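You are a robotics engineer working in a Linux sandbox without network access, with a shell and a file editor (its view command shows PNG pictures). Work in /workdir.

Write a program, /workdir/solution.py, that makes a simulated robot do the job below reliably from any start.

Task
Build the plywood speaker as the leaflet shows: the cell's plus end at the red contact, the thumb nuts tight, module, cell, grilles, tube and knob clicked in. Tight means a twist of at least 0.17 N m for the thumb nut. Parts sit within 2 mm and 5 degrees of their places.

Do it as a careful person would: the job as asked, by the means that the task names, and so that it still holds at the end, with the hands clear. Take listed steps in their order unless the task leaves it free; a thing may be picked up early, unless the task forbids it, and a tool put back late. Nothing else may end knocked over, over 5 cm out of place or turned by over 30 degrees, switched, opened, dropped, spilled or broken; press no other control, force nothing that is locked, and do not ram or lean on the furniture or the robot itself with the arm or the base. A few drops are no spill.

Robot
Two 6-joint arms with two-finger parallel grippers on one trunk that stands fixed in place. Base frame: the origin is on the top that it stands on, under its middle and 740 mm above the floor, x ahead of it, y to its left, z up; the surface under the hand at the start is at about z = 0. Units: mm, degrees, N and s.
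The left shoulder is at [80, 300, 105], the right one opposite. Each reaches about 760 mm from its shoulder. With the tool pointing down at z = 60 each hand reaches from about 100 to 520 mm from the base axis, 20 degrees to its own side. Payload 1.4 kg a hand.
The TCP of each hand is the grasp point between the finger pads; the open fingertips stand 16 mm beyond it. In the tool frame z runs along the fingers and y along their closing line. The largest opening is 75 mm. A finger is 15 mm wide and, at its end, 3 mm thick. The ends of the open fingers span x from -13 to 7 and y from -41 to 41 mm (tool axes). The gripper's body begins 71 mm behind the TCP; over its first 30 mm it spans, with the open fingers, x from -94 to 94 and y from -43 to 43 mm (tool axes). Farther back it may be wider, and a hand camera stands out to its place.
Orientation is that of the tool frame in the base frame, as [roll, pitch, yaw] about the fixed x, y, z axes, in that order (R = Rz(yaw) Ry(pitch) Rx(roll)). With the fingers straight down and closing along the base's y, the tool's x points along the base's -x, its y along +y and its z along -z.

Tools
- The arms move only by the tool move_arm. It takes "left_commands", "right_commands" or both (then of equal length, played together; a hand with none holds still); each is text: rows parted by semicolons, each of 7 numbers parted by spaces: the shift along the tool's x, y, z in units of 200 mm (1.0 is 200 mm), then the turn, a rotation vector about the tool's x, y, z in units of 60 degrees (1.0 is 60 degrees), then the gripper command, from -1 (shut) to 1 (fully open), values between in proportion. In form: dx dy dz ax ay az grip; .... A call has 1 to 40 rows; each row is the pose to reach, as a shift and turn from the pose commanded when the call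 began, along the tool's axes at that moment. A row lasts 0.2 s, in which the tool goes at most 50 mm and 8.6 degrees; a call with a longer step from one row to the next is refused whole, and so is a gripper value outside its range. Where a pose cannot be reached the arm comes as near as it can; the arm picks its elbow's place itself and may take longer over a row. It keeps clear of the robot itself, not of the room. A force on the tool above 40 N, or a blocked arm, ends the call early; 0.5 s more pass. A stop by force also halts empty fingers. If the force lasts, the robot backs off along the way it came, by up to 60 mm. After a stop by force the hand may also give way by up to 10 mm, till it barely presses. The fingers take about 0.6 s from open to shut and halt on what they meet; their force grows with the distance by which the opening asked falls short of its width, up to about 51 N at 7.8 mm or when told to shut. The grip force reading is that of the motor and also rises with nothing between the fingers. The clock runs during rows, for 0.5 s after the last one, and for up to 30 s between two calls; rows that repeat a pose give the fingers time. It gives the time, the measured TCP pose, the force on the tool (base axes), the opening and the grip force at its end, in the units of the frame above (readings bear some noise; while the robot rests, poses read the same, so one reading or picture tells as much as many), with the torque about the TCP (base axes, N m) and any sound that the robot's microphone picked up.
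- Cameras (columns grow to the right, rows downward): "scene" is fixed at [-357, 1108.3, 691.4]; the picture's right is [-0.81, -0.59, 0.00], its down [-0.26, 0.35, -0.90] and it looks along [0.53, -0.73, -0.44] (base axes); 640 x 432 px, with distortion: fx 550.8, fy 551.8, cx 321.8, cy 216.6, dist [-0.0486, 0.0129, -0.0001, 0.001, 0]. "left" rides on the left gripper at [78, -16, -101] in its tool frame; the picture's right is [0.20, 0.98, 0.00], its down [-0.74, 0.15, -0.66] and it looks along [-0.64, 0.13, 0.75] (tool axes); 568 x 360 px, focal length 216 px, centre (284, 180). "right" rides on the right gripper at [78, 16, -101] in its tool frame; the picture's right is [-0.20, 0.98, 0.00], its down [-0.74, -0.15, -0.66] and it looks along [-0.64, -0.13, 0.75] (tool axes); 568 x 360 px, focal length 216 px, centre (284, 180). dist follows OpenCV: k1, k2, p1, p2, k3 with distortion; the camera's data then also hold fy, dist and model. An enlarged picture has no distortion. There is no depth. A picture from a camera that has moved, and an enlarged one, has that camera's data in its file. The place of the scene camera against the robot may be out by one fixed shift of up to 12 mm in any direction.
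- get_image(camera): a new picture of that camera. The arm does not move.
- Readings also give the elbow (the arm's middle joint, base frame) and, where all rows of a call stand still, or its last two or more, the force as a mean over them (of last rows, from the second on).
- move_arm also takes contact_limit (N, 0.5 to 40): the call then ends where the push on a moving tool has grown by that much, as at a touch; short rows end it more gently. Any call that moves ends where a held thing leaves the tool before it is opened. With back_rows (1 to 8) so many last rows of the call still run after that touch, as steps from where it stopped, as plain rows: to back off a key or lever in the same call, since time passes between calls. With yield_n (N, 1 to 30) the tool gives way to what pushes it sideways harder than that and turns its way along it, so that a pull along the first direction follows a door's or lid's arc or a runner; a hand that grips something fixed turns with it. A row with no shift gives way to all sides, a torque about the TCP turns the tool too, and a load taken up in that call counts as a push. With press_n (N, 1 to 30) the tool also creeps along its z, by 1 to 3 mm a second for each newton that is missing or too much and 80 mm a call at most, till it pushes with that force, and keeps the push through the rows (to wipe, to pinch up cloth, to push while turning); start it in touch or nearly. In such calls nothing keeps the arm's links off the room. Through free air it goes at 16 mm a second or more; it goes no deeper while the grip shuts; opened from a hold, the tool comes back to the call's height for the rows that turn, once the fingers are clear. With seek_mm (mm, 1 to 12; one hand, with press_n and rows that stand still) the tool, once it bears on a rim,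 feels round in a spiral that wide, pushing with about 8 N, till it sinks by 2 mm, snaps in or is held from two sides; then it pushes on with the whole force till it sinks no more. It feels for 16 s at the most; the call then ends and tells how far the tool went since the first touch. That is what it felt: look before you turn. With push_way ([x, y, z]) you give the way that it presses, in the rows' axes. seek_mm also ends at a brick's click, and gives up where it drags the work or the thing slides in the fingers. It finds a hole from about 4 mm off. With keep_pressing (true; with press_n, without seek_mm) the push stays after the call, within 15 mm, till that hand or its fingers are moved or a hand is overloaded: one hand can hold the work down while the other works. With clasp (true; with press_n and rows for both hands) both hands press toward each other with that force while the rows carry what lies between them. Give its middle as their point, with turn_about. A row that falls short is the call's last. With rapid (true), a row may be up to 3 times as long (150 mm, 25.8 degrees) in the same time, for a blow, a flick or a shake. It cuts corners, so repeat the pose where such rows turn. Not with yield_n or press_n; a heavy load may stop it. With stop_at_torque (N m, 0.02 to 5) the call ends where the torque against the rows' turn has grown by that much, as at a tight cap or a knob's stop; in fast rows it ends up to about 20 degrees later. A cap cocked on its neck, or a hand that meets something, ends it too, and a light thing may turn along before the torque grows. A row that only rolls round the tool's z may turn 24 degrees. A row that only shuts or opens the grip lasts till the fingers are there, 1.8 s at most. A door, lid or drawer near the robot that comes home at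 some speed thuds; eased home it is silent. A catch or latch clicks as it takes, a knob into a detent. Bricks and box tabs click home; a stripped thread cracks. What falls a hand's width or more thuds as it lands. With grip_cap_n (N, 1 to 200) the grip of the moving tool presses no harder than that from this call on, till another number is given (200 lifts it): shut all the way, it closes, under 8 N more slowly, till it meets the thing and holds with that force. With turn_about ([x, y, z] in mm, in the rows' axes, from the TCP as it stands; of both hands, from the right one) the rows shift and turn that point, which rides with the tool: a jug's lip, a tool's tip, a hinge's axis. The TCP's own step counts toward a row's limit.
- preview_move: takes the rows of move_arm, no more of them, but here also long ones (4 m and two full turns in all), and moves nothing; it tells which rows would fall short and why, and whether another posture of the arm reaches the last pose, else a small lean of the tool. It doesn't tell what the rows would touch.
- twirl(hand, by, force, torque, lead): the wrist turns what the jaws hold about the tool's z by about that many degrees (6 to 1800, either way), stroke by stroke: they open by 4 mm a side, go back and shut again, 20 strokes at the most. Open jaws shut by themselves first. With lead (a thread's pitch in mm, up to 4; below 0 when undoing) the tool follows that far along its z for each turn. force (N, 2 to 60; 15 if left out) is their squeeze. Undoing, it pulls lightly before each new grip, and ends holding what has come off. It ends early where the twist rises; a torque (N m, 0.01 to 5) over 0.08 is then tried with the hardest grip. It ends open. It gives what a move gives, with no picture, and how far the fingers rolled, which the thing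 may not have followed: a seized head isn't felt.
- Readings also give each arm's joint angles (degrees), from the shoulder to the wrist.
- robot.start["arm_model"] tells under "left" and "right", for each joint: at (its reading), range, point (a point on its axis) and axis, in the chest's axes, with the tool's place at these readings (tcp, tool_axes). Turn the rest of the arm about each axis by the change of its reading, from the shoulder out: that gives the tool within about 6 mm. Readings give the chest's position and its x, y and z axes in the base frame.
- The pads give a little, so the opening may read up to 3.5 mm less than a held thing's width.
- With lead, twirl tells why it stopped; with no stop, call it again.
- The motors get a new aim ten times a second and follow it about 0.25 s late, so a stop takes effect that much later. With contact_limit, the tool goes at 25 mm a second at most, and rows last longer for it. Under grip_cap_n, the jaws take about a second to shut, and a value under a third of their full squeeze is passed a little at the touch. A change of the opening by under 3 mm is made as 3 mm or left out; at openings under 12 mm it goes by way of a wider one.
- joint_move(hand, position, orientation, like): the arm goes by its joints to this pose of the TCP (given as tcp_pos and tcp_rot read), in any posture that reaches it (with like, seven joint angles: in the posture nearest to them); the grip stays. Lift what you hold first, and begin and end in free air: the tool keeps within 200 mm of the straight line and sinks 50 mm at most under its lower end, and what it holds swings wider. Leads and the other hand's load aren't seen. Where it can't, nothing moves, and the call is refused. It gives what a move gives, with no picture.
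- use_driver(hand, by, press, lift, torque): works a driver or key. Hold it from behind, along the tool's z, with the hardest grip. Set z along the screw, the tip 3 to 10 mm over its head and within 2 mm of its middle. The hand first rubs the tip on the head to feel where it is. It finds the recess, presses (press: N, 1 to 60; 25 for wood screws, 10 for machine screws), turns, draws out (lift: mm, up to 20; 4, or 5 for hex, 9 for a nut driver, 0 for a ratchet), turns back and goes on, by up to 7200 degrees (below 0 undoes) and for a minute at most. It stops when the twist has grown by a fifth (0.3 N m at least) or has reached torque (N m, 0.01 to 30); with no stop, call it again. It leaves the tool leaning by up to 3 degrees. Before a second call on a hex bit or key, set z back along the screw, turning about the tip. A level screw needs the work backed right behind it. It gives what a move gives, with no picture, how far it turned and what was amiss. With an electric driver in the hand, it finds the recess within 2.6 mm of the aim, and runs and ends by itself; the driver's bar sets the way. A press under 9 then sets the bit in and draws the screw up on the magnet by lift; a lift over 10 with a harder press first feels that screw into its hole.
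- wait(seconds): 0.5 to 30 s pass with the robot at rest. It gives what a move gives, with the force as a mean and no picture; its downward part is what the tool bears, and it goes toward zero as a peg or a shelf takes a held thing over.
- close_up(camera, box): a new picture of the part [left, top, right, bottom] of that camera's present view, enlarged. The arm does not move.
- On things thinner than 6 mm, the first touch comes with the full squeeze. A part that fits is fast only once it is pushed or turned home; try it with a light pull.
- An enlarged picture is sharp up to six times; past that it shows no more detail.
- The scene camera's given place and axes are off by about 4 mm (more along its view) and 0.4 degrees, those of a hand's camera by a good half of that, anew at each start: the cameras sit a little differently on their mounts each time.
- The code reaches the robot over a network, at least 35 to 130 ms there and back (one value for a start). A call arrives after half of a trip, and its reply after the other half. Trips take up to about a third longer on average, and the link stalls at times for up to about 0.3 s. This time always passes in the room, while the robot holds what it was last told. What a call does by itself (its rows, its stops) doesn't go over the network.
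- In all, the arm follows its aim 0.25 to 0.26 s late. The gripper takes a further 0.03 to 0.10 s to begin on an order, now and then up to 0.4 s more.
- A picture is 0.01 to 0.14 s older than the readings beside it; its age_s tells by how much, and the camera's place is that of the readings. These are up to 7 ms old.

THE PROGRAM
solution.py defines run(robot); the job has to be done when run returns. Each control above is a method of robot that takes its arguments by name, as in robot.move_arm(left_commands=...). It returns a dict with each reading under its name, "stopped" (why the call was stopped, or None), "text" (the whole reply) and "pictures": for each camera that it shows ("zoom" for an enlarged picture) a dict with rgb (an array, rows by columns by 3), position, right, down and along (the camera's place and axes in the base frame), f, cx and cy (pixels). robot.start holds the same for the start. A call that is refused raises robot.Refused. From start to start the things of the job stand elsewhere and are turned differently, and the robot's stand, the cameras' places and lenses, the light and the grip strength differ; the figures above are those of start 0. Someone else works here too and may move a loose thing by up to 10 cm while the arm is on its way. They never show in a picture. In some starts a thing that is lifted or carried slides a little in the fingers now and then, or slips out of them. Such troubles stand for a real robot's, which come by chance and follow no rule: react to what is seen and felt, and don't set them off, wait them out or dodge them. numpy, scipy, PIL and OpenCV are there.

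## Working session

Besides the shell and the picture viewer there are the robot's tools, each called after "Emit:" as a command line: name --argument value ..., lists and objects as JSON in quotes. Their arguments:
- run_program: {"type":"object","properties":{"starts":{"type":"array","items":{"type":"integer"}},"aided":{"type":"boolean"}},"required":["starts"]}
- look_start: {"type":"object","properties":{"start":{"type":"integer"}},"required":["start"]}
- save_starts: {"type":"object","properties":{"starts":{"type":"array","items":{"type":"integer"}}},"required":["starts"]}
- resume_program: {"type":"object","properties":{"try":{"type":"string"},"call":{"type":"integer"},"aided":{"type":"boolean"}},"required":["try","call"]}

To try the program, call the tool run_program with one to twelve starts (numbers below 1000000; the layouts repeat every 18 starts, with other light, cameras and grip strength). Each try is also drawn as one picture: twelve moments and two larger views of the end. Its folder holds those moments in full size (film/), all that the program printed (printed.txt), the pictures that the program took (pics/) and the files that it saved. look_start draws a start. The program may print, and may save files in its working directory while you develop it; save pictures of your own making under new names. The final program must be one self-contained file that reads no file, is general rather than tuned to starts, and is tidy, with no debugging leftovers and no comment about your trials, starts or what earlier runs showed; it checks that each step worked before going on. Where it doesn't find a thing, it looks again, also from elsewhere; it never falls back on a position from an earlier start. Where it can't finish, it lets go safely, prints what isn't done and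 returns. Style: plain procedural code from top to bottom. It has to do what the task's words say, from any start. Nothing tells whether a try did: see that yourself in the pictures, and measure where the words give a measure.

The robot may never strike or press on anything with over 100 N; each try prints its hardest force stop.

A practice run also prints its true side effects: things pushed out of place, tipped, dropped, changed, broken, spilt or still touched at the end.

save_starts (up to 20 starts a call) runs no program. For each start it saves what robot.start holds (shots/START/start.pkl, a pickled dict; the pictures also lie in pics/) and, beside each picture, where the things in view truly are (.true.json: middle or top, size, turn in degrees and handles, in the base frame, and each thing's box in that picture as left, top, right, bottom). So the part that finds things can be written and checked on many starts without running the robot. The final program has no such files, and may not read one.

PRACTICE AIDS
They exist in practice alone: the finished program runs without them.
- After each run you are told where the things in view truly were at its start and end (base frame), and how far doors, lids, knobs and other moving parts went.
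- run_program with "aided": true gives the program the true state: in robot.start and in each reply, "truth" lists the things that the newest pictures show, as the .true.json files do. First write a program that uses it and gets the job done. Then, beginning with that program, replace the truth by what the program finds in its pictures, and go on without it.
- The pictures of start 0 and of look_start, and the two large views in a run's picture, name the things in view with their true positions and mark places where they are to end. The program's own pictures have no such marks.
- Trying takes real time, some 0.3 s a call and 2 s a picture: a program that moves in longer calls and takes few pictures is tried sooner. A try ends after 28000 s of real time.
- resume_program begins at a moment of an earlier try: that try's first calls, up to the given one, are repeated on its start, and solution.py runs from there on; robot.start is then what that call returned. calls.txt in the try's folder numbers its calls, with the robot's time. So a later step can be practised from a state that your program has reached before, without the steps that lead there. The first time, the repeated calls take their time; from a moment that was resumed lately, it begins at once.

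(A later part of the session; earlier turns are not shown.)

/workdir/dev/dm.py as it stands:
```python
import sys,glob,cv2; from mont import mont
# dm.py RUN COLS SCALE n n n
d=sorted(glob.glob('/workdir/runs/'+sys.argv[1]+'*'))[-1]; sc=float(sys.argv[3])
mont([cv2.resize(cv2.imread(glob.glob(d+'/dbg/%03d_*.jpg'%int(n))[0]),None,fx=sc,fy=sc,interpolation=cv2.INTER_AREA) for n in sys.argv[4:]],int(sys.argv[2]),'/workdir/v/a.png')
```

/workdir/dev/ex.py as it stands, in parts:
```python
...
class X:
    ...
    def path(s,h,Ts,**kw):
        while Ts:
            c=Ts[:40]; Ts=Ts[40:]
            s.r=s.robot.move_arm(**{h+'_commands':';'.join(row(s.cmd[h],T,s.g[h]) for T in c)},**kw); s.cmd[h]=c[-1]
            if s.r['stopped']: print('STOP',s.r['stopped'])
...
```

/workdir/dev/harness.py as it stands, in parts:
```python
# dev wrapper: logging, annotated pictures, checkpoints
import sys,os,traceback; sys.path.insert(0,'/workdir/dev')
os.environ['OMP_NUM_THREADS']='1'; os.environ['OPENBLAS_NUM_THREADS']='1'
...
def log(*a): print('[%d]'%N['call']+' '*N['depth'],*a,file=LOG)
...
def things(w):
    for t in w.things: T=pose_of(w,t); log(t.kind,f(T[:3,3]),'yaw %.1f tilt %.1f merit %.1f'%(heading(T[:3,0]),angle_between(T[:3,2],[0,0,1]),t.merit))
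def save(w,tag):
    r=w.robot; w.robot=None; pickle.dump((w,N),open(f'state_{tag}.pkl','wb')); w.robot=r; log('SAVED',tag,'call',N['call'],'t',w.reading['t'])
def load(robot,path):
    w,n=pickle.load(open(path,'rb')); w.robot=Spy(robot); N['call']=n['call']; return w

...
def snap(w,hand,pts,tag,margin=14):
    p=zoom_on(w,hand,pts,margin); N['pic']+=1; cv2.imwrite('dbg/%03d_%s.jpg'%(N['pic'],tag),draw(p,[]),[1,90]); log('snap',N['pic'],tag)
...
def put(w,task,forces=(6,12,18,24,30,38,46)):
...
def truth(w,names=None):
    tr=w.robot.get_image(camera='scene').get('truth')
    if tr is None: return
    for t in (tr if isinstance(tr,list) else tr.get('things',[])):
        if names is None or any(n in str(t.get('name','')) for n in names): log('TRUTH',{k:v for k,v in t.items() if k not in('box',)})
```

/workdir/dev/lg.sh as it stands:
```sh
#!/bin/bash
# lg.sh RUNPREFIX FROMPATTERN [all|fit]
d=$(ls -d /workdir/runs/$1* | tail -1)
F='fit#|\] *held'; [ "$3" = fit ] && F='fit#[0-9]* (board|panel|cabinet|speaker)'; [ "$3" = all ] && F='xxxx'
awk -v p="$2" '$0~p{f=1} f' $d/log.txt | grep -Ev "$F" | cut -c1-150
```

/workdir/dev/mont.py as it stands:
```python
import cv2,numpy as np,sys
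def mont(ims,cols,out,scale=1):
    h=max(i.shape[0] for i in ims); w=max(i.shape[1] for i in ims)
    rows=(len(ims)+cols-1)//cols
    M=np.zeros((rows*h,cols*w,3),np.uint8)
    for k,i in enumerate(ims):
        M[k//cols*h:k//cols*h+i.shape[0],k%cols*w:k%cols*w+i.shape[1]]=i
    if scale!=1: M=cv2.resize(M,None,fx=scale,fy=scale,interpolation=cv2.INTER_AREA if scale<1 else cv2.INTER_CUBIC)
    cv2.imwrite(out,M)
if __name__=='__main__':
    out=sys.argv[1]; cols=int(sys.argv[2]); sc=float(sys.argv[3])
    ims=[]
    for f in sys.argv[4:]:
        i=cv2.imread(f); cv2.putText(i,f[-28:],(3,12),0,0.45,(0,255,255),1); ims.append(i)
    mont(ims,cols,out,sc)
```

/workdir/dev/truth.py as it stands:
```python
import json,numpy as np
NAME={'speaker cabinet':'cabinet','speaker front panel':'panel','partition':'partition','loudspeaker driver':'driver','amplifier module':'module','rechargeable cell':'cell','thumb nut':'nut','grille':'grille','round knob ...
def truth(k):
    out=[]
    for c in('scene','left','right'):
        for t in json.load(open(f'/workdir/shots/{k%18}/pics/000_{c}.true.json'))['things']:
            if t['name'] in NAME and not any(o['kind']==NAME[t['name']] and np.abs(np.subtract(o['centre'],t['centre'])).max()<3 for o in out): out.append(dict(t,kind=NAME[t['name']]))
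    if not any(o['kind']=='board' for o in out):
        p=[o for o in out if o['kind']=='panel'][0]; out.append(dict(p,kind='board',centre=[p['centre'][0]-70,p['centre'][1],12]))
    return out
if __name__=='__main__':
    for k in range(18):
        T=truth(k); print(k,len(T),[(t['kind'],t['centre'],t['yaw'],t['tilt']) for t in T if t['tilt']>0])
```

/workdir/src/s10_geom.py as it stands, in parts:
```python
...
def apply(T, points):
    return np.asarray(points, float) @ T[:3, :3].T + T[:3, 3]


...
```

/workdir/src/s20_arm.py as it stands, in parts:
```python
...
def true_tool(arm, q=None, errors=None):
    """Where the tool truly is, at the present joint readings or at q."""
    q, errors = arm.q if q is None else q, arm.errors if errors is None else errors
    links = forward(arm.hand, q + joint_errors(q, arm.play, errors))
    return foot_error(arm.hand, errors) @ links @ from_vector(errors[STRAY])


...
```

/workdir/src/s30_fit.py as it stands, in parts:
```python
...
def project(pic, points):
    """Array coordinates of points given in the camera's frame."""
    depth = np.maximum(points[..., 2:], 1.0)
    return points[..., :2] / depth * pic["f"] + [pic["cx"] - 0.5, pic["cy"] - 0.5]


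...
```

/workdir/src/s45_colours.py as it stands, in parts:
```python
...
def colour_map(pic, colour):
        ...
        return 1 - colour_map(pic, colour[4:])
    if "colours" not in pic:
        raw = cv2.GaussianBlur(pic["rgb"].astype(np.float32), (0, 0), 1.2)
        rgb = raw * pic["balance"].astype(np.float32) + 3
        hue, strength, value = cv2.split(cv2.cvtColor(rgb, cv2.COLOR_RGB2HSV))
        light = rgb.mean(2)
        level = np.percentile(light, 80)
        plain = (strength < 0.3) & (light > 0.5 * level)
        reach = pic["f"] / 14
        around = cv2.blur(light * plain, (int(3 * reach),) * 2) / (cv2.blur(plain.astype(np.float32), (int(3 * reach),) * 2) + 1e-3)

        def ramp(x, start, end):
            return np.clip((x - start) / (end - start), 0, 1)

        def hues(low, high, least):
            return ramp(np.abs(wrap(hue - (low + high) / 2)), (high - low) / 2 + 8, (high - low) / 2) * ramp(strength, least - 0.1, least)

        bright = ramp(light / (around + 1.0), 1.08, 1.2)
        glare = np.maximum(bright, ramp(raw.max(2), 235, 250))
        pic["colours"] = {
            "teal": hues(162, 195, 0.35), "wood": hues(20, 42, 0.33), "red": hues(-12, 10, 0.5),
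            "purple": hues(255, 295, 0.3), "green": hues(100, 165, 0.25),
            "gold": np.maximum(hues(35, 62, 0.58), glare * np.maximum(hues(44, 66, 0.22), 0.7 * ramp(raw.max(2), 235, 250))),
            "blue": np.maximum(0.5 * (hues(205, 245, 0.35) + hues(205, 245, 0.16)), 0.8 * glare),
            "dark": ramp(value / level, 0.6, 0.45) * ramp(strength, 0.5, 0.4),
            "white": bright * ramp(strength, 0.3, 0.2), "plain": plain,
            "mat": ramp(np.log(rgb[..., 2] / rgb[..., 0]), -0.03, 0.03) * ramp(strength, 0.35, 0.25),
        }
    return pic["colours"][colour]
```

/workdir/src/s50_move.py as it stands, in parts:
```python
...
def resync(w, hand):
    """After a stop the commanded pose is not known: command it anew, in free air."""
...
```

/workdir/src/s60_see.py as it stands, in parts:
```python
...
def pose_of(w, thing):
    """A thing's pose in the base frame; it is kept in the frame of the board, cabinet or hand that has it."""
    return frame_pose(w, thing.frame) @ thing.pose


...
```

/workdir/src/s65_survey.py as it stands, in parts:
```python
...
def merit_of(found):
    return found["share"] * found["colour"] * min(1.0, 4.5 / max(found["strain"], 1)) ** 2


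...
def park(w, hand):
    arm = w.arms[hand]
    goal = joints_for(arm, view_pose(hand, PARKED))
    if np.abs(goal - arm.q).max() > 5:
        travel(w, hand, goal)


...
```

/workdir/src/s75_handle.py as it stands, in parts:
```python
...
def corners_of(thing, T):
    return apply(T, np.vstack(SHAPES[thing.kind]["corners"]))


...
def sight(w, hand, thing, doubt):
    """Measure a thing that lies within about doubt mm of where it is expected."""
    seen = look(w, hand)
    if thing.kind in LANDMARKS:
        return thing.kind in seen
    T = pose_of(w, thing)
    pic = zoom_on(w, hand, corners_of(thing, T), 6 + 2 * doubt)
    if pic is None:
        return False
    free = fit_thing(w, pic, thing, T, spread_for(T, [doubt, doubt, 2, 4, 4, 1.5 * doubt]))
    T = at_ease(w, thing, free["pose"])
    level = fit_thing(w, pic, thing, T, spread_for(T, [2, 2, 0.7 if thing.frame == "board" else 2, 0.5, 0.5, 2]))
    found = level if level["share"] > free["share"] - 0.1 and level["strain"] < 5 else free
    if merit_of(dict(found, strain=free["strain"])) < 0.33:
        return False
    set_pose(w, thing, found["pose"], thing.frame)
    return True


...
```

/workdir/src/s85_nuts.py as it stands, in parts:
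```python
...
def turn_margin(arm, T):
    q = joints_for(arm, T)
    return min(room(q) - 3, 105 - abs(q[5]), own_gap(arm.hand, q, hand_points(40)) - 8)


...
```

```bash
cd /workdir && dev/lg.sh 032 "." | grep -vE "open_to|settle True" | head -90
```

```text
[799] PLAN nut (321 -178 26) right cost 4.5 lean 2 stop None t=1378
[800] travel right (320.2 -177.4 60.1) q (22 16 103 67 89 4) miss (0.0 0.1 -0.1 0.0 -0.0 0.3)
[811] travel right (283.4 0.7 120.2) q (50 32 65 85 90 4) miss (0.1 0.1 -0.1 0.1 -0.3 -0.5)
[813] watch (-0.37 -0.53 22.46)(-0.2 0.5 0.5)
[816] watch (-0.24 0.91 12.61)(0.3 0.1 -0.2)
[822] watch (-0.18 0.22 12.50)(0.3 0.2 -1.0)
[823]  dip 5.0 (284.7 0.0 106.0) (-0.2 -0.6 0.0)
[824]  sink (1.5) (284.6 0.5 100.6) F (3.1 4.4 2.7) clicks 2
[827]  watch (-0.85 1.76 3.00)(-1.0 -1.5 0.0)
[827] lower_in True
[837] regrip nut (123.3 41.1 24.4) q6 -100 t 1432
[846] regrip nut (123.5 41.3 24.7) q6 -100 t 1448
[854] regrip nut (123.7 41.2 24.7) q6 -100 t 1462
[862] regrip nut (123.6 41.3 24.6) q6 -102 t 1476
[869] regrip nut (123.8 41.6 24.5) q6 -104 t 1489
[870]    ! move_arm stopped in row 4 (right hand): the torque grew by the amount asked; the commanded pose is now the measured one [] 
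[876] regrip nut (123.8 41.6 24.2) q6 -103 t 1497
[884] tighten 0.01 0.00/0.06 -0.03/0.06 -0.05/0.07 -0.01/0.08 0.01/0.06 -0.03/0.05 -0.03/0.08 cab (249.1 125.7 70.5) -91.3
[891] regrip nut (123.6 41.1 24.1) q6 -101 t 1520
[899] regrip nut (123.5 41.1 23.6) q6 -103 t 1534
[906] regrip nut (123.5 41.4 23.3) q6 -104 t 1547
[914] regrip nut (123.5 41.7 23.7) q6 -104 t 1562
[922] regrip nut (123.6 41.5 23.3) q6 -105 t 1577
[930] regrip nut (123.6 41.2 23.3) q6 -101 t 1590
[942] regrip nut (123.5 41.2 22.9) q6 -102 t 1610
[949] regrip nut (123.6 41.6 22.9) q6 -103 t 1624
[956] regrip nut (123.7 41.5 22.4) q6 -105 t 1638
[965] regrip nut (123.6 41.8 22.0) q6 -100 t 1660
[974] regrip nut (123.0 41.4 20.9) q6 18 t 1680
[983] regrip nut (123.0 41.6 20.0) q6 19 t 1696
[990] regrip nut (122.9 41.4 20.8) q6 33 t 1709
[1000] regrip nut (123.2 41.3 20.3) q6 28 t 1727
[1008] regrip nut (123.1 41.7 19.5) q6 28 t 1742
[1016] regrip nut (123.1 41.8 19.4) q6 28 t 1755
```

```bash
cd /workdir && sed -i 's/return min(room(q) - 3, 105/return min(room(q) - 1.5, 105/' src/s85_nuts.py && cat > solution.py <<'E'
import sys; sys.path.insert(0,'/workdir/dev')
from harness import *
def run(robot):
    w=load(robot,'/workdir/runs/030_start0/state_n7.pkl')
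    for h,a in w.arms.items(): a.drag=DRAG.copy(); lib.resync(w,h)
    N['pkl']=1; things(w)
    for k in (9,10):
        put(w,JOBS[k],forces=(6,12)); save(w,'j%d'%k)
    for h in SIDE: lib.park(w,h)
    truth(w,['driver','cabinet','panel']); save(w,'drv')
E
```

```text
(no output)
```

Emit:
resume_program --try "030_start0" --call 797 --aided true

```text
start 0: the program ran to its end; ended at 1511 s after 99 calls; force stops 0; side effects: none; picture: runs/033_start0/film.png
truly, at the start (base frame, mm): speaker cabinet middle [260.0, 123.0, 49.0], turned -90.0 degrees; speaker front panel middle [410.0, 123.0, 24.0], turned -90.0 degrees; partition middle [340.0, 323.0, 34.0], turned -90.0 degrees; loudspeaker driver middle [448.0, 323.0, 28.0], turned -90.0 degrees; partition middle [340.0, 383.0, 34.0], turned -90.0 degrees; loudspeaker driver middle [466.0, 523.0, 21.0], turned 174.0 degrees; amplifier module middle [230.0, 328.0, 39.0], turned -90.0 degrees; rechargeable cell middle [230.0, 418.0, 22.0], turned -90.0 degrees; thumb nut middle [242.0, -172.0, 19.0], turned -127.0 degrees; thumb nut middle [306.0, -183.0, 19.0], turned -146.0 degrees; grille middle [464.0, -64.0, 16.0], turned -161.0 degrees; grille middle [492.0, -192.0, 16.0], turned 109.0 degrees; round knob middle [360.0, -160.0, 19.0], turned 16.0 degrees; folded grey t-shirt middle [364.0, -441.0, 29.0], turned -89.0 degrees; folded grey t-shirt middle [381.0, -436.0, 9.0], turned -91.0 degrees; project board middle [340.0, 123.0, 12.0], turned -90.0 degrees
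truly, at the end (base frame, mm): speaker cabinet middle [242.0, 120.0, 49.0], turned -93.0 degrees; speaker front panel middle [241.0, 120.0, 73.0], turned -93.0 degrees; loudspeaker driver middle [238.0, 37.0, 65.0], turned 39.0 degrees; loudspeaker driver middle [245.0, 204.0, 65.0], turned 94.0 degrees; amplifier module middle [218.0, 121.0, 69.0], turned -93.0 degrees; thumb nut middle [207.0, 245.0, 83.0], turned 9.0 degrees; thumb nut middle [287.0, 241.0, 83.0], turned 60.0 degrees; thumb nut middle [306.0, -183.0, 19.0], turned -146.0 degrees; grille middle [464.0, -64.0, 16.0], turned -161.0 degrees; grille middle [492.0, -192.0, 16.0], turned 109.0 degrees; bass tube middle [350.0, -82.0, 26.0], turned -90.0 degrees; round knob middle [360.0, -160.0, 19.0], turned 16.0 degrees; folded grey t-shirt middle [364.0, -441.0, 29.0], turned -89.0 degrees; folded grey t-shirt middle [381.0, -436.0, 9.0], turned -91.0 degrees; banana plug middle [154.0, -502.0, 6.0], turned 0.0 degrees; banana plug middle [116.0, -502.0, 6.0], turned 0.0 degrees
```

```bash
cd /workdir && dev/lg.sh 033 "." | grep -vE "settle True" | head -90
```

```text
[799] board (347.4 129.6 11.0) yaw 1.4 tilt 0.0 merit 0.0
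[799] speaker (249.1 125.2 70.5) yaw -91.3 tilt 0.3 merit 0.0
[799] nut (291.6 249.1 89.1) yaw 149.2 tilt 0.9 merit 2.1
[799] tube (362.4 -75.0 38.7) yaw 0.6 tilt 0.9 merit 1.5
[799] nut (206.9 2.9 90.5) yaw 28.8 tilt 3.7 merit 1.3
[799] nut (320.8 -177.8 25.8) yaw 0.0 tilt 2.2 merit 1.2
[799] nut (211.6 249.7 89.2) yaw 58.3 tilt 0.9 merit 0.9
[799] knob (373.9 -153.1 27.7) yaw 5.0 tilt 1.3 merit 1.2
[799] grille (477.1 -56.1 20.0) yaw 0.2 tilt 0.2 merit 0.8
[799] grille (508.0 -177.4 19.6) yaw 3.3 tilt 0.5 merit 0.5
[799] driver (464.6 552.9 25.6) yaw 95.9 tilt 68.3 merit 0.5
[799] driver (450.8 332.3 44.2) yaw 0.2 tilt 0.6 merit 0.4
[799] PLAN driver (451 332 44) left cost 3.4 lean 1 stop None t=1378
[800] travel right (249.0 -373.4 160.0) q (-19 -5 102 87 91 -8) miss (0.0 -0.2 -0.2 -2.2 0.2 -0.0)
[801] travel left (450.3 333.8 78.8) q (2 31 76 75 88 -68) miss (-0.1 -0.2 0.2 -0.1 0.0 -0.1)
[809] open_to 0 gap 50.7 force 51
[812] travel left (246.4 40.8 131.8) q (46 7 96 78 87 105) miss (-0.0 0.3 -0.0 0.2 0.1 0.1)
[814] watch (-1.93 0.92 38.46)(-0.1 0.4 0.2)
[819] watch (-0.05 0.15 30.40)(0.1 -0.5 1.3)
[820]  dip 5.0 (246.4 39.5 117.0) (-0.7 0.2 -1.2)
[821]  sink (1.5) (246.1 42.1 108.4) F (2.5 -2.1 0.8) clicks 2
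[822]  sink (1.5) (245.5 39.8 92.9) F (1.7 -0.8 2.9) clicks 2
[825]  watch (-0.99 -0.11 0.07)(-0.2 0.0 0.2)
[825] lower_in True
[826] push (6.0) (246.8 41.3 92.2) F (0.6 0.3 4.4) clicks 2
[827] push (12.0) (246.8 41.8 91.5) F (-0.8 0.7 10.4) clicks 2
[830] watch (-1.12 0.16 0.02)(-0.1 0.3 0.2)
[832] open_to 70 gap 69.7 force 0
[835] FINAL driver (-0.78 -0.12 -0.05)(0.0 0.2 0.2)
[835] SAVED j9 call 835 t 1429.9
[835] PLAN driver (465 553 26) left cost 25.2 lean 37 stop (310 444 45) t=1430
[836] travel left (457.9 555.9 83.2) q (-46 52 49 74 53 28) miss (-0.4 -0.5 0.2 -0.1 0.2 -0.1)
[847] open_to 0 gap 50.7 force 51
[850] travel left (316.0 447.3 72.2) q (-29 -8 126 35 90 2) miss (-0.0 0.2 -0.3 0.9 -0.3 -0.1)
[855] dip 5 (317.6 448.5 54.1) (-2.8 -1.8 2.6)
[857] open_to 70 gap 69.7 force 0
[860] PLAN driver (309 443 45) left cost 1.5 lean 0 stop None t=1466
[861] travel left (309.9 442.5 78.3) q (-29 15 99 68 90 3) miss (-0.0 0.2 -0.1 0.0 -0.2 0.2)
[870] open_to 0 gap 50.7 force 51
[873] travel left (250.7 207.2 132.8) q (25 -3 106 78 88 4) miss (-0.1 0.0 -0.0 -0.1 -0.4 0.3)
[875] watch (1.75 0.46 39.77)(0.2 -0.7 0.4)
[878] watch (0.15 0.44 30.45)(0.6 -0.4 -0.1)
[879]  dip 5.0 (250.9 207.7 116.5) (-1.6 0.3 -0.9)
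[880]  sink (1.5) (251.7 207.8 110.3) F (0.6 -1.0 -0.5) clicks 2
[881]  sink (1.5) (250.5 208.0 92.7) F (0.8 0.4 4.5) clicks 2
[884]  watch (0.03 -0.34 0.52)(-0.8 0.2 0.1)
[884] lower_in True
[885] push (6.0) (251.1 207.9 92.8) F (-1.4 0.3 4.3) clicks 2
[886] push (12.0) (251.4 207.8 92.3) F (-0.5 0.1 10.0) clicks 2
[889] watch (0.04 -0.25 0.25)(-0.2 -0.0 0.1)
[891] open_to 70 gap 69.7 force 0
[894] FINAL driver (0.02 -0.31 0.18)(0.1 -0.0 0.1)
[894] SAVED j10 call 894 t 1506.0
[895] travel left (240.2 369.2 161.0) q (-18 -7 103 85 89 -8) miss (0.2 0.0 -0.3 0.2 -0.0 -0.2)
[896] TRUTH {'name': 'speaker cabinet', 'centre': [242.0, 120.0, 49.0], 'size': [270.0, 104.0, 75.0], 'yaw': -93.0, 'tilt': 0, 'foot_top_z': [11.0, 86
[896] TRUTH {'name': 'speaker front panel', 'centre': [241.0, 120.0, 73.0], 'size': [270.0, 104.0, 5.0], 'yaw': -93.0, 'tilt': 0, 'foot_top_z': [71.0,
[896] TRUTH {'name': 'loudspeaker driver', 'centre': [238.0, 37.0, 65.0], 'size': [52.0, 52.0, 34.0], 'yaw': 39.0, 'tilt': 0, 'foot_top_z': [48.0, 82.
[896] TRUTH {'name': 'loudspeaker driver', 'centre': [245.0, 204.0, 65.0], 'size': [52.0, 52.0, 34.0], 'yaw': 94.0, 'tilt': 0, 'foot_top_z': [48.0, 82
[896] SAVED drv call 896 t 1510.4
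```

```bash
cd /workdir && cat > solution.py <<'E'
import sys; sys.path.insert(0,'/workdir/dev')
from harness import *
def run(robot):
    w=load(robot,'/workdir/runs/033_start0/state_drv.pkl')
    for k in (11,12,13,14):
        try: th,seat=put(w,JOBS[k]); save(w,'j%d'%k); snap(w,min(SIDE,key=lambda h:norm(true_tool(w.arms[h])[:3,3]-pose_of(w,th)[:3,3])),corners_of(th,pose_of(w,th)),'done')
        except SystemExit:
            truth(w,['driver','cabinet','grille','knob','tube']); return
    for h in SIDE: lib.park(w,h)
    truth(w,['driver','cabinet','grille','knob','tube']); save(w,'end')
E
sed -i "s/log('TRUTH',{k:v for k,v in t.items() if k not in('box',)})/log('TRUTH',t['name'],t['centre'],t['yaw'],t['tilt'],t['foot_top_z'])/" dev/harness.py
```

```text
(no output)
```

Emit:
resume_program --try "033_start0" --call 896 --aided true

```text
start 0: the program crashed; ended at 1669 s after 121 calls; force stops 0; side effects: none; picture: runs/034_start0/film.png
truly, at the start (base frame, mm): speaker cabinet middle [260.0, 123.0, 49.0], turned -90.0 degrees; speaker front panel middle [410.0, 123.0, 24.0], turned -90.0 degrees; partition middle [340.0, 323.0, 34.0], turned -90.0 degrees; loudspeaker driver middle [448.0, 323.0, 28.0], turned -90.0 degrees; partition middle [340.0, 383.0, 34.0], turned -90.0 degrees; loudspeaker driver middle [466.0, 523.0, 21.0], turned 174.0 degrees; amplifier module middle [230.0, 328.0, 39.0], turned -90.0 degrees; rechargeable cell middle [230.0, 418.0, 22.0], turned -90.0 degrees; thumb nut middle [242.0, -172.0, 19.0], turned -127.0 degrees; thumb nut middle [306.0, -183.0, 19.0], turned -146.0 degrees; grille middle [464.0, -64.0, 16.0], turned -161.0 degrees; grille middle [492.0, -192.0, 16.0], turned 109.0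 degrees; round knob middle [360.0, -160.0, 19.0], turned 16.0 degrees; folded grey t-shirt middle [364.0, -441.0, 29.0], turned -89.0 degrees; folded grey t-shirt middle [381.0, -436.0, 9.0], turned -91.0 degrees; project board middle [340.0, 123.0, 12.0], turned -90.0 degrees
truly, at the end (base frame, mm): speaker cabinet middle [242.0, 120.0, 49.0], turned -93.0 degrees; speaker front panel middle [241.0, 120.0, 73.0], turned -93.0 degrees; loudspeaker driver middle [238.0, 37.0, 65.0], turned 39.0 degrees; loudspeaker driver middle [245.0, 204.0, 65.0], turned 94.0 degrees; amplifier module middle [218.0, 121.0, 69.0], turned -93.0 degrees; thumb nut middle [208.0, 245.0, 83.0], turned 9.0 degrees; thumb nut middle [287.0, 241.0, 83.0], turned 60.0 degrees; thumb nut middle [306.0, -183.0, 19.0], turned -146.0 degrees; grille middle [238.0, 36.0, 81.0], turned -115.0 degrees; grille middle [245.0, 204.0, 81.0], turned 125.0 degrees; bass tube middle [350.0, -82.0, 26.0], turned -90.0 degrees; round knob middle [360.0, -160.0, 19.0], turned 16.0 degrees; folded grey t-shirt middle [381.0, -436.0, 9.0], turned -91.0 degrees; folded grey t-shirt middle [364.0, -441.0, 29.0], turned -89.0 degrees; project board middle [340.0, 123.0, 12.0], turned -90.0 degrees; teal t-shirt middle [294.0, 637.0, 36.0], its own corners (two of the hem, then the upper outer ends) [[239.0, 592.0, 1.0], [276.0, 708.0, 1.0], [217.0, 637.0, 4.0], [318.0, 557.0, 1.0]], the middle of its top edge [253.0, 557.0, 22.0], 14% lying open
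Traceback (most recent call last):
  File "solution.py", line 6, in run
    try: th,seat=put(w,JOBS[k]); save(w,'j%d'%k); snap(w,min(SIDE,key=lambda h:norm(true_tool(w.arms[h])[:3,3]-pose_of(w,th)[:3,3])),corners_of(th,pose_of(w,th)),'done')
                 ~~~^^^^^^^^^^^
  File "/workdir/dev/harness.py", line 72, in put
    th,seat=fetch(w,task); h=th.frame
            ~~~~~^^^^^^^^
  File "/workdir/dev/harness.py", line 67, in fetch
    if not lib.take(w,th,plan): continue
           ~~~~~~~~^^^^^^^^^^^
  File "/workdir/src/s75_handle.py", line 103, in take
    raise Gone(thing)
lib.Gone: the knob is not where it was
```

```bash
cd /workdir && dev/lg.sh 034 "." | grep -vE "settle True" | head -110
```

```text
[896] PLAN grille (477 -56 20) right cost 7.4 lean 18 stop None t=1510
[897] travel right (471.5 -58.8 52.9) q (28 44 62 63 90 1) miss (0.0 0.0 0.0 0.4 -0.4 0.2)
[910] settle False tol 0.8 (0.4 -0.4 1.4) (0.2 0.1 -0.1)
[911] open_to 0 gap 57.1 force 51
[914] travel right (244.4 36.9 111.0) q (58 20 85 64 84 -18) miss (0.0 0.3 -0.0 -0.0 -0.5 -0.2)
[916] watch (-0.66 0.38 16.59)(-0.2 0.0 0.4)
[924] watch (-0.36 0.41 8.38)(-0.2 0.2 -1.9)
[925]  dip 5.0 (246.5 36.5 96.8) (-1.4 -2.5 0.5)
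[928]  watch (-0.56 0.39 1.45)(-0.7 -0.6 -1.9)
[928] lower_in True
[929] push (6.0) (246.6 36.3 96.0) F (-0.6 0.2 4.6) clicks 2
[930] push (12.0) (246.5 36.3 95.5) F (-1.3 -1.2 10.0) clicks 2
[931] push (18.0) (246.3 36.3 95.0) F (-1.3 -1.7 15.7) clicks 2
[932] push (24.0) (246.1 35.7 94.1) F (-0.9 -1.4 23.5) clicks 2
[933]     ! move_arm None ['heard: snap'] 
[933] push (30.0) (245.8 33.7 88.4) F (-1.9 -3.1 27.1) clicks 3
[936] watch (-0.49 0.08 -0.23)(-0.3 -0.2 -1.7)
[938] open_to 75 gap 75.0 force 0
[941] FINAL grille (-0.27 -0.06 -0.13)(-0.3 0.1 -1.7)
[941] SAVED j11 call 941 t 1563.4
[942] snap 30 done
[942] PLAN grille (508 -177 20) right cost 15.6 lean 0 stop (351 -10 21) t=1563
[944] travel right (508.3 -178.1 48.5) q (9 45 60 81 90 108) miss (-0.0 0.6 0.2 -0.2 0.1 0.0)
[959] open_to 0 gap 57.7 force 51
[962] travel right (348.3 -12.4 40.2) q (36 34 81 73 89 97) miss (-0.0 0.8 0.5 -0.0 -0.2 -0.3)
[968] dip 5 (351.6 -10.2 29.4) (-2.3 -2.2 3.8)
[970] open_to 75 gap 74.8 force 0
[973] PLAN grille (351 -10 21) left cost 1.6 lean 1 stop None t=1606
[974] travel right (247.8 -372.7 159.2) q (-19 -5 103 87 91 -8) miss (0.0 -0.4 -0.0 -2.2 0.0 -0.1)
[975] travel left (349.8 -11.6 55.5) q (43 41 64 75 87 54) miss (0.2 0.1 -0.2 0.2 -0.2 0.1)
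[983] open_to 0 gap 57.7 force 51
[986] travel left (251.4 209.1 112.6) q (23 -4 111 73 89 12) miss (-0.2 -0.3 -0.1 0.0 0.1 -0.3)
[988] watch (-0.78 1.06 19.41)(0.4 0.1 -0.0)
[996] watch (0.16 0.19 8.58)(0.8 -0.1 1.3)
[997]  dip 5.0 (250.8 208.2 94.2) (-0.9 0.2 1.1)
[1000]  watch (0.04 0.05 1.28)(-1.1 0.7 1.3)
[1000] lower_in True
[1001] push (6.0) (251.7 208.2 94.0) F (0.0 0.5 4.0) clicks 3
[1002] push (12.0) (252.1 208.3 93.4) F (-2.1 -0.8 9.6) clicks 3
[1003] push (18.0) (252.6 208.3 92.7) F (-1.6 -0.9 15.5) clicks 3
[1004]     ! move_arm None ['heard: snap'] 
[1004] push (24.0) (252.4 208.2 91.7) F (-1.3 0.6 21.6) clicks 4
[1007] watch (0.19 0.27 -0.28)(-0.0 0.2 1.3)
[1009] open_to 75 gap 74.8 force 0
[1012] FINAL grille (0.13 0.10 -0.17)(0.1 0.0 1.4)
[1012] SAVED j12 call 1012 t 1660.8
[1013] snap 74 done
[1013] PLAN knob (375 -153 28) right cost 7.3 lean 16 stop None t=1661
[1014] travel left (239.4 370.8 160.3) q (-18 -7 103 85 90 -8) miss (-0.1 -0.0 -0.1 0.1 0.2 -0.3)
[1015] travel right (367.8 -155.7 56.0) q (24 15 104 53 91 1) miss (0.1 0.5 0.5 0.2 -0.1 0.0)
```

```bash
cd /workdir && dev/lg.sh 034 "PLAN knob" all | tail -5; ls runs/034_start0/dbg | tail -6; python3 dev/dm.py 034 2 0.8 74 75 76 77
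```

```text
[1014] travel left (239.4 370.8 160.3) q (-18 -7 103 85 90 -8) miss (-0.1 -0.0 -0.1 0.1 0.2 -0.3)
[1015] travel right (367.8 -155.7 56.0) q (24 15 104 53 91 1) miss (0.1 0.5 0.5 0.2 -0.1 0.0)
[1016] fit#75 board z1.0 e0.74 c0.84 n137 s3.9 d (-0.2 0.5 4.3) (0.8 -0.2 -0.2)
[1017] fit#76 knob z3.6 e0.63 c0.00 n123 s0.3 d (-0.8 0.5 0.3) (0.5 0.9 -0.0)
[1017] fit#77 knob z3.6 e0.63 c0.00 n122 s0.7 d (0.0 0.1 0.4) (-0.2 -0.1 -0.0)
072_grille.jpg
073_grille.jpg
074_done.jpg
075_board.jpg
076_knob.jpg
077_knob.jpg
```

View /workdir/v/a.png

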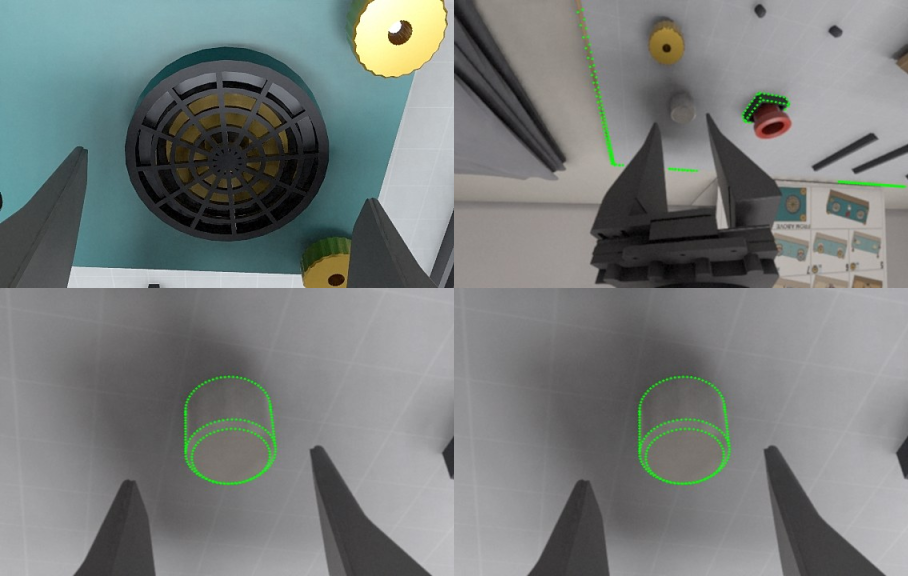

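```bash
cd /workdir && cat > dev/t_knob.py <<'E'
import sys; sys.path.insert(0,'/workdir/dev')
from lib import *
d=pickle.load(open('runs/034_start0/dbg/077.pkl','rb')); pic=d['pic']; T=d['T']
rgb=cv2.GaussianBlur(pic['rgb'].astype(np.float32),(0,0),2)*pic['balance']
def at(p):
    u,v=project(pic,apply(T,np.array([p])))[0].astype(int); c=rgb[v,u]; return np.round(c),round(float(np.log(c[2]/c[0])),3)
for p in ((0,0,0),(5,0,0),(0,5,0),(-5,0,0),(20,0,-16.5),(0,20,-16.5),(0,-20,-16.5),(-30,0,-16.5),(0,40,-16.5)): print(p,at(p))
E
OMP_NUM_THREADS=1 python3 dev/t_knob.py; cat dev/t_sv.py; ls /tmp/ws*.pkl runs/017*/views.pkl | head -50 | tr '\n' ' '
```

```text
# full offline survey on runs/017 views
from lib import *
from truth import truth
import sys
for a in sys.argv[1:]:
    k=int(a); w,views=pickle.load(open(sorted(glob.glob(f'/workdir/runs/*_start{k}/views.pkl'))[-1],'rb')); TR=truth(k); t0=time.time()
    study_views(w,views); w.surveyed=True; t1=time.time()
    B=[t for t in TR if t['kind']=='board'][0]; org=np.r_[B['centre'][:2],11]; s=''
    for n in('cabinet','panel'):
        t=[t for t in TR if t['kind']==n][0]; T=inv(w.marks['board'].pose)@w.marks[n].pose
        s+=' %s %.0f/%.0f'%(n[:3],norm((T[:3,3]+org-t['centre'])[:2]),wrap(heading(T[:3,0])-t['yaw']))
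    pics=[p for v in views for p in v.pics[1:]]; ALL=[]
    for kinds in (SMALL_KINDS[:5],SMALL_KINDS[5:]):
        S=[th for kind in kinds for th in find_in(w,pics,kind,KINDS[kind][2])]; adopt(w,S); ALL+=S
    for kind in SMALL_KINDS:
        out=[]; rej=0; tr=[t for t in TR if t['kind']==kind]
        for th in [t for t in ALL if t.kind==kind]:
            c=apply(th.pose,bounds(SHAPES[kind])[0]); ok=any(th is t for t in w.things)
            d=min([norm(c+org-t['centre']) for t in tr],default=-1)
            if ok or (not rej and not overlaps(w,th) and th.merit>-.3): out.append('%s%.0f:%.1f'%('('*(not ok),d,th.merit)); rej+=not ok
        s+=' %s%s %s%s|'%(kind[:3],'?'*(KINDS[kind][0]-len(tr)),' '.join(out),' MISS'*(KINDS[kind][0]-sum(t.kind==kind for t in w.things)))
    print(k,'%.0f+%.0fs'%(t1-t0,time.time()-t1),s,flush=True)
    for v in views:
      for p in v.pics:
        for x in('tones','distances','colours'): p.pop(x,0)
    pickle.dump((w,views),open(f'/tmp/ws{k}.pkl','wb'))
/tmp/ws0.pkl /tmp/ws1.pkl /tmp/ws12.pkl /tmp/ws13.pkl /tmp/ws15.pkl /tmp/ws16.pkl /tmp/ws17.pkl /tmp/ws2.pkl /tmp/ws3.pkl /tmp/ws5.pkl /tmp/ws6.pkl /tmp/ws7.pkl /tmp/ws8.pkl runs/017_start1/views.pkl runs/017_start12/views.pkl runs/017_start15/views.pkl runs/017_start2/views.pkl runs/017_start6/views.pkl runs/017_start8/views.pkl Traceback (most recent call last):
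  File "/workdir/dev/t_knob.py", line 3, in <module>
    d=pickle.load(open('runs/034_start0/dbg/077.pkl','rb')); pic=d['pic']; T=d['T']
                  ~~~~^^^^^^^^^^^^^^^^^^^^^^^^^^^^^^^^^^^^
FileNotFoundError: [Errno 2] No such file or directory: 'runs/034_start0/dbg/077.pkl'
```

```bash
cd /workdir && ls runs/034_start0/pics | tail -3; python3 - <<'E'
import cv2,glob,numpy as np
f=sorted(glob.glob('/workdir/runs/034_start0/pics/*.png'))[-1]; im=cv2.GaussianBlur(cv2.imread(f).astype(np.float32),(0,0),2)[...,::-1]; print(f,im.shape)
for name,(u,v) in dict(top=(286,212),top2=(300,200),side=(286,140),side2=(255,150),mat=(360,200),mat2=(200,200),mat3=(286,300),mat4=(450,80),shadow=(286,80)).items():
    c=im[v,u]; print(name,np.round(c),round(float(np.log(c[2]/c[0])),3))
E
```

```text
996_right.png
997_zoom.json
997_zoom.png
/workdir/runs/034_start0/pics/997_zoom.png (360, 568, 3)
top [4. 4. 4.] 0.105
top2 [5. 4. 3.] -0.579
side [10.  8.  8.] -0.261
side2 [4. 4. 3.] -0.327
mat [4. 4. 3.] -0.211
mat2 [5. 4. 4.] -0.149
mat3 [38. 84. 89.] 0.833
mat4 [12. 26. 28.] 0.836
shadow [2. 5. 6.] 1.381
```

```bash
cd /workdir && python3 - <<'E'
import cv2,glob,numpy as np
f='/workdir/runs/034_start0/pics/1017_zoom.png'; f=f if glob.glob(f) else sorted(glob.glob('/workdir/runs/034_start0/pics/10*.png'))[-1]
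im=cv2.GaussianBlur(cv2.imread(f).astype(np.float32),(0,0),2)[...,::-1]; print(f,im.shape)
for name,(u,v) in dict(top=(286,212),top2=(300,200),side=(286,140),side2=(255,150),mat=(360,200),mat2=(200,200),mat3=(286,300),mat4=(450,80),shadow=(286,80)).items():
    c=im[v,u]; print(name,np.round(c),round(float(np.log(c[2]/c[0])),3))
E
```

```text
/workdir/runs/034_start0/pics/1087_zoom.png (360, 568, 3)
top [88. 83. 78.] -0.128
top2 [87. 82. 77.] -0.124
side [68. 66. 65.] -0.051
side2 [65. 62. 61.] -0.06
mat [ 99.  99. 101.] 0.015
mat2 [57. 57. 57.] -0.01
mat3 [84. 83. 84.] 0.006
mat4 [130. 129. 132.] 0.016
shadow [58. 57. 57.] -0.017
```

```bash
cd /workdir && python3 - <<'E'
p='src/s45_colours.py'; s=open(p).read()
s=s.replace('''        reach = pic["f"] / 14
        around = cv2.blur(light * plain, (int(3 * reach),) * 2) / (cv2.blur(plain.astype(np.float32), (int(3 * reach),) * 2) + 1e-3)

''','''        coolness = np.log(rgb[..., 2] / rgb[..., 0])

        def around(values, angle):
            size = (int(angle * pic["f"]),) * 2
            return cv2.blur(values * plain, size) / (cv2.blur(plain.astype(np.float32), size) + 1e-3)

''')
s=s.replace("bright = ramp(light / (around + 1.0), 1.08, 1.2)","bright = ramp(light / (around(light, 0.214) + 1.0), 1.08, 1.2)\n        warm = ramp(around(coolness, 0.4) - coolness, 0.045, 0.08) * ramp(light / level, 0.35, 0.5)")
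s=s.replace('"white": bright * ramp(strength, 0.3, 0.2), "plain": plain,','"steel": np.maximum(bright, warm) * ramp(strength, 0.3, 0.2), "plain": plain,')
s=s.replace('ramp(np.log(rgb[..., 2] / rgb[..., 0]), -0.03, 0.03)','ramp(coolness, -0.03, 0.03)').replace('"white"','"steel"')
open(p,'w').write(s)
p='src/s75_handle.py'; s=open(p).read()
s=s.replace('''    if merit_of(dict(found, strain=free["strain"])) < 0.33:''','''    colour = max(found["colour"], 0.65 * (thing.kind == "knob"))
    if merit_of(dict(found, strain=free["strain"], colour=colour)) < 0.33:''')
open(p,'w').write(s)
E
cat > solution.py <<'E'
import sys; sys.path.insert(0,'/workdir/dev')
from harness import *
def run(robot):
    w=load(robot,'/workdir/runs/034_start0/state_j12.pkl'); N['pkl']=1
    for k in (13,14):
        try: th,seat=put(w,JOBS[k]); save(w,'j%d'%k); snap(w,min(SIDE,key=lambda h:norm(true_tool(w.arms[h])[:3,3]-pose_of(w,th)[:3,3])),corners_of(th,pose_of(w,th)),'done')
        except SystemExit:
            truth(w,['cabinet','knob','tube']); return
    for h in SIDE: lib.park(w,h)
    truth(w,['driver','cabinet','grille','knob','tube']); save(w,'end')
E
```

```text
(no output)
```

Emit:
resume_program --try "034_start0" --call 1012 --aided true

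```text
start 0: the program ran to its end; ended at 1777 s after 92 calls; force stops 1, the hardest at 42 N; side effects: none; picture: runs/035_start0/film.png
truly, at the start (base frame, mm): speaker cabinet middle [260.0, 123.0, 49.0], turned -90.0 degrees; speaker front panel middle [410.0, 123.0, 24.0], turned -90.0 degrees; partition middle [340.0, 323.0, 34.0], turned -90.0 degrees; loudspeaker driver middle [448.0, 323.0, 28.0], turned -90.0 degrees; partition middle [340.0, 383.0, 34.0], turned -90.0 degrees; loudspeaker driver middle [466.0, 523.0, 21.0], turned 174.0 degrees; amplifier module middle [230.0, 328.0, 39.0], turned -90.0 degrees; rechargeable cell middle [230.0, 418.0, 22.0], turned -90.0 degrees; thumb nut middle [242.0, -172.0, 19.0], turned -127.0 degrees; thumb nut middle [306.0, -183.0, 19.0], turned -146.0 degrees; grille middle [464.0, -64.0, 16.0], turned -161.0 degrees; grille middle [492.0, -192.0, 16.0], turned 109.0 degrees; round knob middle [360.0, -160.0, 19.0], turned 16.0 degrees; folded grey t-shirt middle [364.0, -441.0, 29.0], turned -89.0 degrees; folded grey t-shirt middle [381.0, -436.0, 9.0], turned -91.0 degrees; project board middle [340.0, 123.0, 12.0], turned -90.0 degrees
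truly, at the end (base frame, mm): speaker cabinet middle [242.0, 120.0, 49.0], turned -93.0 degrees; speaker front panel middle [241.0, 120.0, 73.0], turned -93.0 degrees; loudspeaker driver middle [238.0, 37.0, 65.0], turned 39.0 degrees; loudspeaker driver middle [245.0, 204.0, 65.0], turned 94.0 degrees; thumb nut middle [208.0, 245.0, 83.0], turned 9.0 degrees; thumb nut middle [287.0, 241.0, 83.0], turned 60.0 degrees; thumb nut middle [196.0, -1.0, 83.0], turned -131.0 degrees; thumb nut middle [306.0, -183.0, 19.0], turned -146.0 degrees; grille middle [237.0, 36.0, 81.0], turned -115.0 degrees; grille middle [245.0, 204.0, 81.0], turned 125.0 degrees; bass tube middle [264.0, 119.0, 70.0], turned 168.0 degrees; round knob middle [218.0, 121.0, 86.0], turned 59.0 degrees; folded grey t-shirt middle [364.0, -441.0, 29.0], turned -89.0 degrees; banana plug middle [154.0, -502.0, 6.0], turned 0.0 degrees; folded grey t-shirt middle [381.0, -436.0, 9.0], turned -91.0 degrees; banana plug middle [116.0, -502.0, 6.0], turned 0.0 degrees
```

```bash
cd /workdir && dev/lg.sh 035 "." fit | grep -vE "settle True" | head -90
```

```text
[1012] PLAN knob (375 -153 28) right cost 7.3 lean 16 stop None t=1661
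[1013] travel left (239.4 370.1 160.3) q (-18 -7 103 85 90 -8) miss (0.1 -0.2 0.0 -0.0 0.3 -0.1)
[1014] travel right (368.2 -156.5 56.0) q (24 15 104 53 91 1) miss (-0.1 0.4 0.6 0.1 -0.1 -0.0)
[1016] fit#2 knob z3.6 e0.61 c1.00 n119 s0.3 d (-0.8 0.4 0.0) (0.4 0.8 -0.0)
[1016] fit#3 knob z3.6 e0.61 c1.00 n119 s0.5 d (-0.0 0.0 0.2) (-0.2 -0.1 0.0)
[1022] fit#5 knob z3.6 e0.68 c1.00 n129 s0.4 d (0.4 0.4 0.1) (-0.4 0.1 -0.0)
[1022] fit#6 knob z3.6 e0.68 c1.00 n129 s0.8 d (0.1 0.1 0.2) (-0.4 0.0 0.0)
[1026] open_to 0 gap 20.7 force 51
[1028]  fit#7 knob z3.6 e0.74 c0.00 n84 s0.5 d (0.0 0.1 0.0) (-0.2 0.3 -0.0)
[1028] held (-2.1 0.1 3.7) z (-0.265 0.000 -0.964) gap 20.7
[1029] travel right (223.2 121.2 120.3) q (66 41 50 80 90 -1) miss (-0.0 0.2 -0.5 0.6 -0.4 -0.6)
[1031]   fit#11 knob z3.4 e0.79 c0.03 n91 s1.3 d (-0.4 -0.3 0.4) (-0.0 0.2 0.0)
[1031]  held (-1.8 0.3 3.2) z (-0.260 -0.003 -0.966) gap 20.7
[1031] watch (1.10 -0.84 24.31)(-0.5 0.1 0.5)
[1040]   fit#15 knob z3.5 e0.82 c0.13 n95 s0.7 d (-0.2 -0.1 0.2) (-0.1 0.1 0.0)
[1040]  held (-1.9 0.2 3.5) z (-0.260 -0.002 -0.966) gap 20.7
[1040] watch (-0.54 0.19 14.46)(-0.2 0.5 -1.9)
[1044]   fit#19 knob z3.5 e0.82 c0.12 n96 s0.7 d (-0.2 -0.1 0.2) (-0.1 0.1 0.0)
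[1044]  held (-1.9 0.2 3.5) z (-0.261 -0.002 -0.965) gap 20.7
[1044] watch (0.35 0.20 14.29)(-0.2 0.3 -1.4)
[1045]  dip 5.0 (224.7 122.2 106.8) (-0.2 -2.0 0.6)
[1046]  sink (1.5) (222.8 121.3 98.3) F (2.2 4.0 0.9) clicks 4
[1049]    fit#23 knob z3.5 e0.90 c0.19 n103 s0.6 d (-0.2 -0.1 0.2) (-0.0 0.1 -0.0)
[1049]   held (-1.9 0.2 3.5) z (-0.259 -0.001 -0.966) gap 20.7
[1049]  watch (1.25 0.09 2.09)(-0.2 -0.4 -0.1)
[1049] lower_in True
[1050] push (6.0) (224.7 121.2 98.0) F (1.3 0.7 4.9) clicks 4
[1051] push (12.0) (225.1 121.4 97.4) F (0.1 -0.7 8.8) clicks 4
[1052]     ! move_arm None ['heard: snap'] 
[1052] push (18.0) (224.8 121.1 95.8) F (-1.1 -3.4 14.4) clicks 5
[1055]   fit#27 knob z3.5 e0.89 c0.21 n103 s0.8 d (-0.2 -0.1 0.2) (0.3 -0.0 0.0)
[1055]  held (-1.9 0.2 3.5) z (-0.254 -0.002 -0.967) gap 20.7
[1055] watch (0.76 0.10 0.73)(-0.1 -0.2 -0.1)
[1057] open_to 40 gap 39.8 force 0
[1060] fit#30 knob z3.6 e0.83 c0.70 n162 s0.6 d (-0.1 -0.8 0.9) (0.5 0.1 0.0)
[1060] fit#31 knob z3.6 e0.83 c0.70 n162 s0.5 d (-0.0 -0.1 0.1) (0.3 -0.1 0.0)
[1060] FINAL knob (1.27 -0.08 2.04)(-0.2 0.2 0.0)
[1060] SAVED j13 call 1060 t 1716.4
[1061] snap 32 done
[1061] PLAN tube (363 -75 39) left cost 5.0 lean 1 stop None t=1716
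[1062] travel right (247.1 -373.3 160.9) q (-19 -6 103 87 91 -8) miss (0.1 -1.0 0.2 -2.3 0.7 -0.1)
[1063] travel left (364.8 -74.3 73.7) q (46 47 51 83 87 107) miss (-0.2 -0.1 0.1 -0.2 -0.3 -0.4)
[1065] fit#35 tube z3.6 e0.78 c0.86 n166 s0.5 d (-0.2 -0.4 0.8) (1.0 -0.1 0.0)
[1065] fit#36 tube z3.6 e0.78 c0.86 n166 s1.7 d (-0.1 -0.2 -1.2) (-0.1 0.0 -0.0)
[1068] fit#39 tube z3.6 e0.75 c0.87 n160 s0.6 d (-0.9 0.0 -0.0) (0.0 -0.0 -0.0)
[1068] fit#40 tube z3.6 e0.75 c0.87 n160 s1.5 d (-0.0 -0.1 -1.0) (-0.1 0.0 0.0)
[1070] open_to 0 gap 28.8 force 51
[1072]  fit#41 tube z3.6 e0.69 c0.84 n120 s1.3 d (0.2 0.3 -0.1) (0.1 -0.7 0.0)
[1072]  fit#42 tube z3.6 e0.70 c0.85 n122 s0.5 d (0.2 0.4 -0.2) (0.1 -0.8 0.0)
[1072] held (0.0 -0.0 9.2) z (0.005 0.010 -1.000) gap 28.8
[1073] travel left (270.9 124.1 126.8) q (41 10 93 78 89 -1) miss (-0.1 0.0 -0.1 0.1 0.1 -0.1)
[1075]   fit#45 tube z3.1 e0.72 c0.83 n125 s1.5 d (0.3 -0.2 -0.2) (-0.8 -0.0 -0.0)
[1075]   fit#46 tube z3.1 e0.72 c0.83 n127 s0.6 d (0.4 -0.3 -0.5) (-1.2 -0.2 -0.0)
[1075]  held (0.0 -0.0 9.3) z (0.008 0.010 -1.000) gap 28.8
[1075] watch (-0.23 0.39 35.13)(0.2 -0.1 -0.0)
[1079]   fit#49 tube z3.2 e0.72 c0.81 n125 s1.3 d (0.2 -0.2 -0.1) (-0.7 0.1 -0.0)
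[1079]   fit#50 tube z3.2 e0.71 c0.80 n124 s0.5 d (0.3 -0.2 -0.3) (-1.0 -0.1 -0.0)
[1079]  held (0.1 -0.0 9.1) z (0.006 0.010 -1.000) gap 28.8
[1079] watch (0.03 -0.03 25.60)(0.2 0.0 0.5)
[1080]  dip 5.0 (271.3 123.8 110.4) (-0.7 0.8 -0.3)
[1081]  sink (1.5) (272.1 123.3 103.6) F (0.8 -3.2 0.8) clicks 5
[1082]  sink (1.5) (271.7 123.4 92.7) F (2.0 -1.5 5.1) clicks 5
[1085]    fit#53 tube z3.5 e0.70 c0.71 n112 s1.1 d (0.1 -0.1 0.2) (-0.6 -0.2 -0.0)
[1085]    fit#54 tube z3.5 e0.71 c0.72 n113 s0.6 d (0.1 -0.1 0.2) (-1.1 -0.0 -0.0)
[1085]   held (0.2 -0.0 8.8) z (0.008 0.006 -1.000) gap 28.8
[1085]  watch (-0.08 0.36 1.60)(0.1 0.4 0.0)
[1085] lower_in True
[1086] push (6.0) (272.1 123.6 92.5) F (-0.2 1.1 4.7) clicks 5
[1087] push (12.0) (272.1 123.7 92.1) F (-1.0 0.0 11.1) clicks 5
[1088] push (18.0) (272.2 123.6 91.6) F (-2.0 1.2 16.2) clicks 5
[1089] push (24.0) (272.5 123.5 91.3) F (0.6 0.2 21.8) clicks 5
[1090] push (30.0) (271.7 123.9 89.4) F (-0.8 1.3 27.5) clicks 5
[1091] push (38.0) (271.1 124.2 86.5) F (0.2 0.1 35.3) clicks 5
[1092]     ! move_arm stopped in row 5 (left hand): the force on the tool passed its limit at 42 N (the readings are from after the stop); the command
[1092] push (46.0) (271.5 123.2 92.4) F (-0.5 -0.4 6.6) clicks 5
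[1095]   fit#57 tube z3.5 e0.70 c0.75 n113 s1.1 d (0.1 -0.1 0.3) (-0.6 -0.2 -0.0)
[1095]   fit#58 tube z3.5 e0.72 c0.75 n116 s0.5 d (0.1 -0.1 0.3) (-1.0 0.0 -0.0)
[1095]  held (0.2 -0.0 8.8) z (0.008 0.006 -1.000) gap 28.8
[1095] watch (0.25 0.31 1.45)(-0.2 0.1 -0.1)
[1097] open_to 48 gap 47.6 force 0
[1101] fit#61 tube z3.6 e0.76 c0.69 n163 s0.3 d (-0.3 0.2 -0.1) (-0.5 -1.0 -0.0)
[1101] fit#62 tube z3.6 e0.77 c0.69 n163 s1.1 d (-0.4 0.2 0.3) (-0.2 -0.5 0.0)
[1101] FINAL tube (0.04 -0.07 1.58)(0.2 -0.2 -0.1)
[1101] SAVED j14 call 1101 t 1772.1
[1102] snap 63 done
[1103] travel left (239.4 368.9 160.4) q (-18 -7 103 85 89 -8) miss (-0.1 -0.1 -0.0 0.1 -0.1 0.0)
[1104] TRUTH speaker cabinet [242.0, 120.0, 49.0] -93.0 0 [11.0, 86.0]
[1104] TRUTH loudspeaker driver [238.0, 37.0, 65.0] 39.0 0 [48.0, 82.0]
[1104] TRUTH loudspeaker driver [245.0, 204.0, 65.0] 94.0 0 [48.0, 82.0]
[1104] TRUTH grille [237.0, 36.0, 81.0] -115.0 0 [76.0, 86.0]
```

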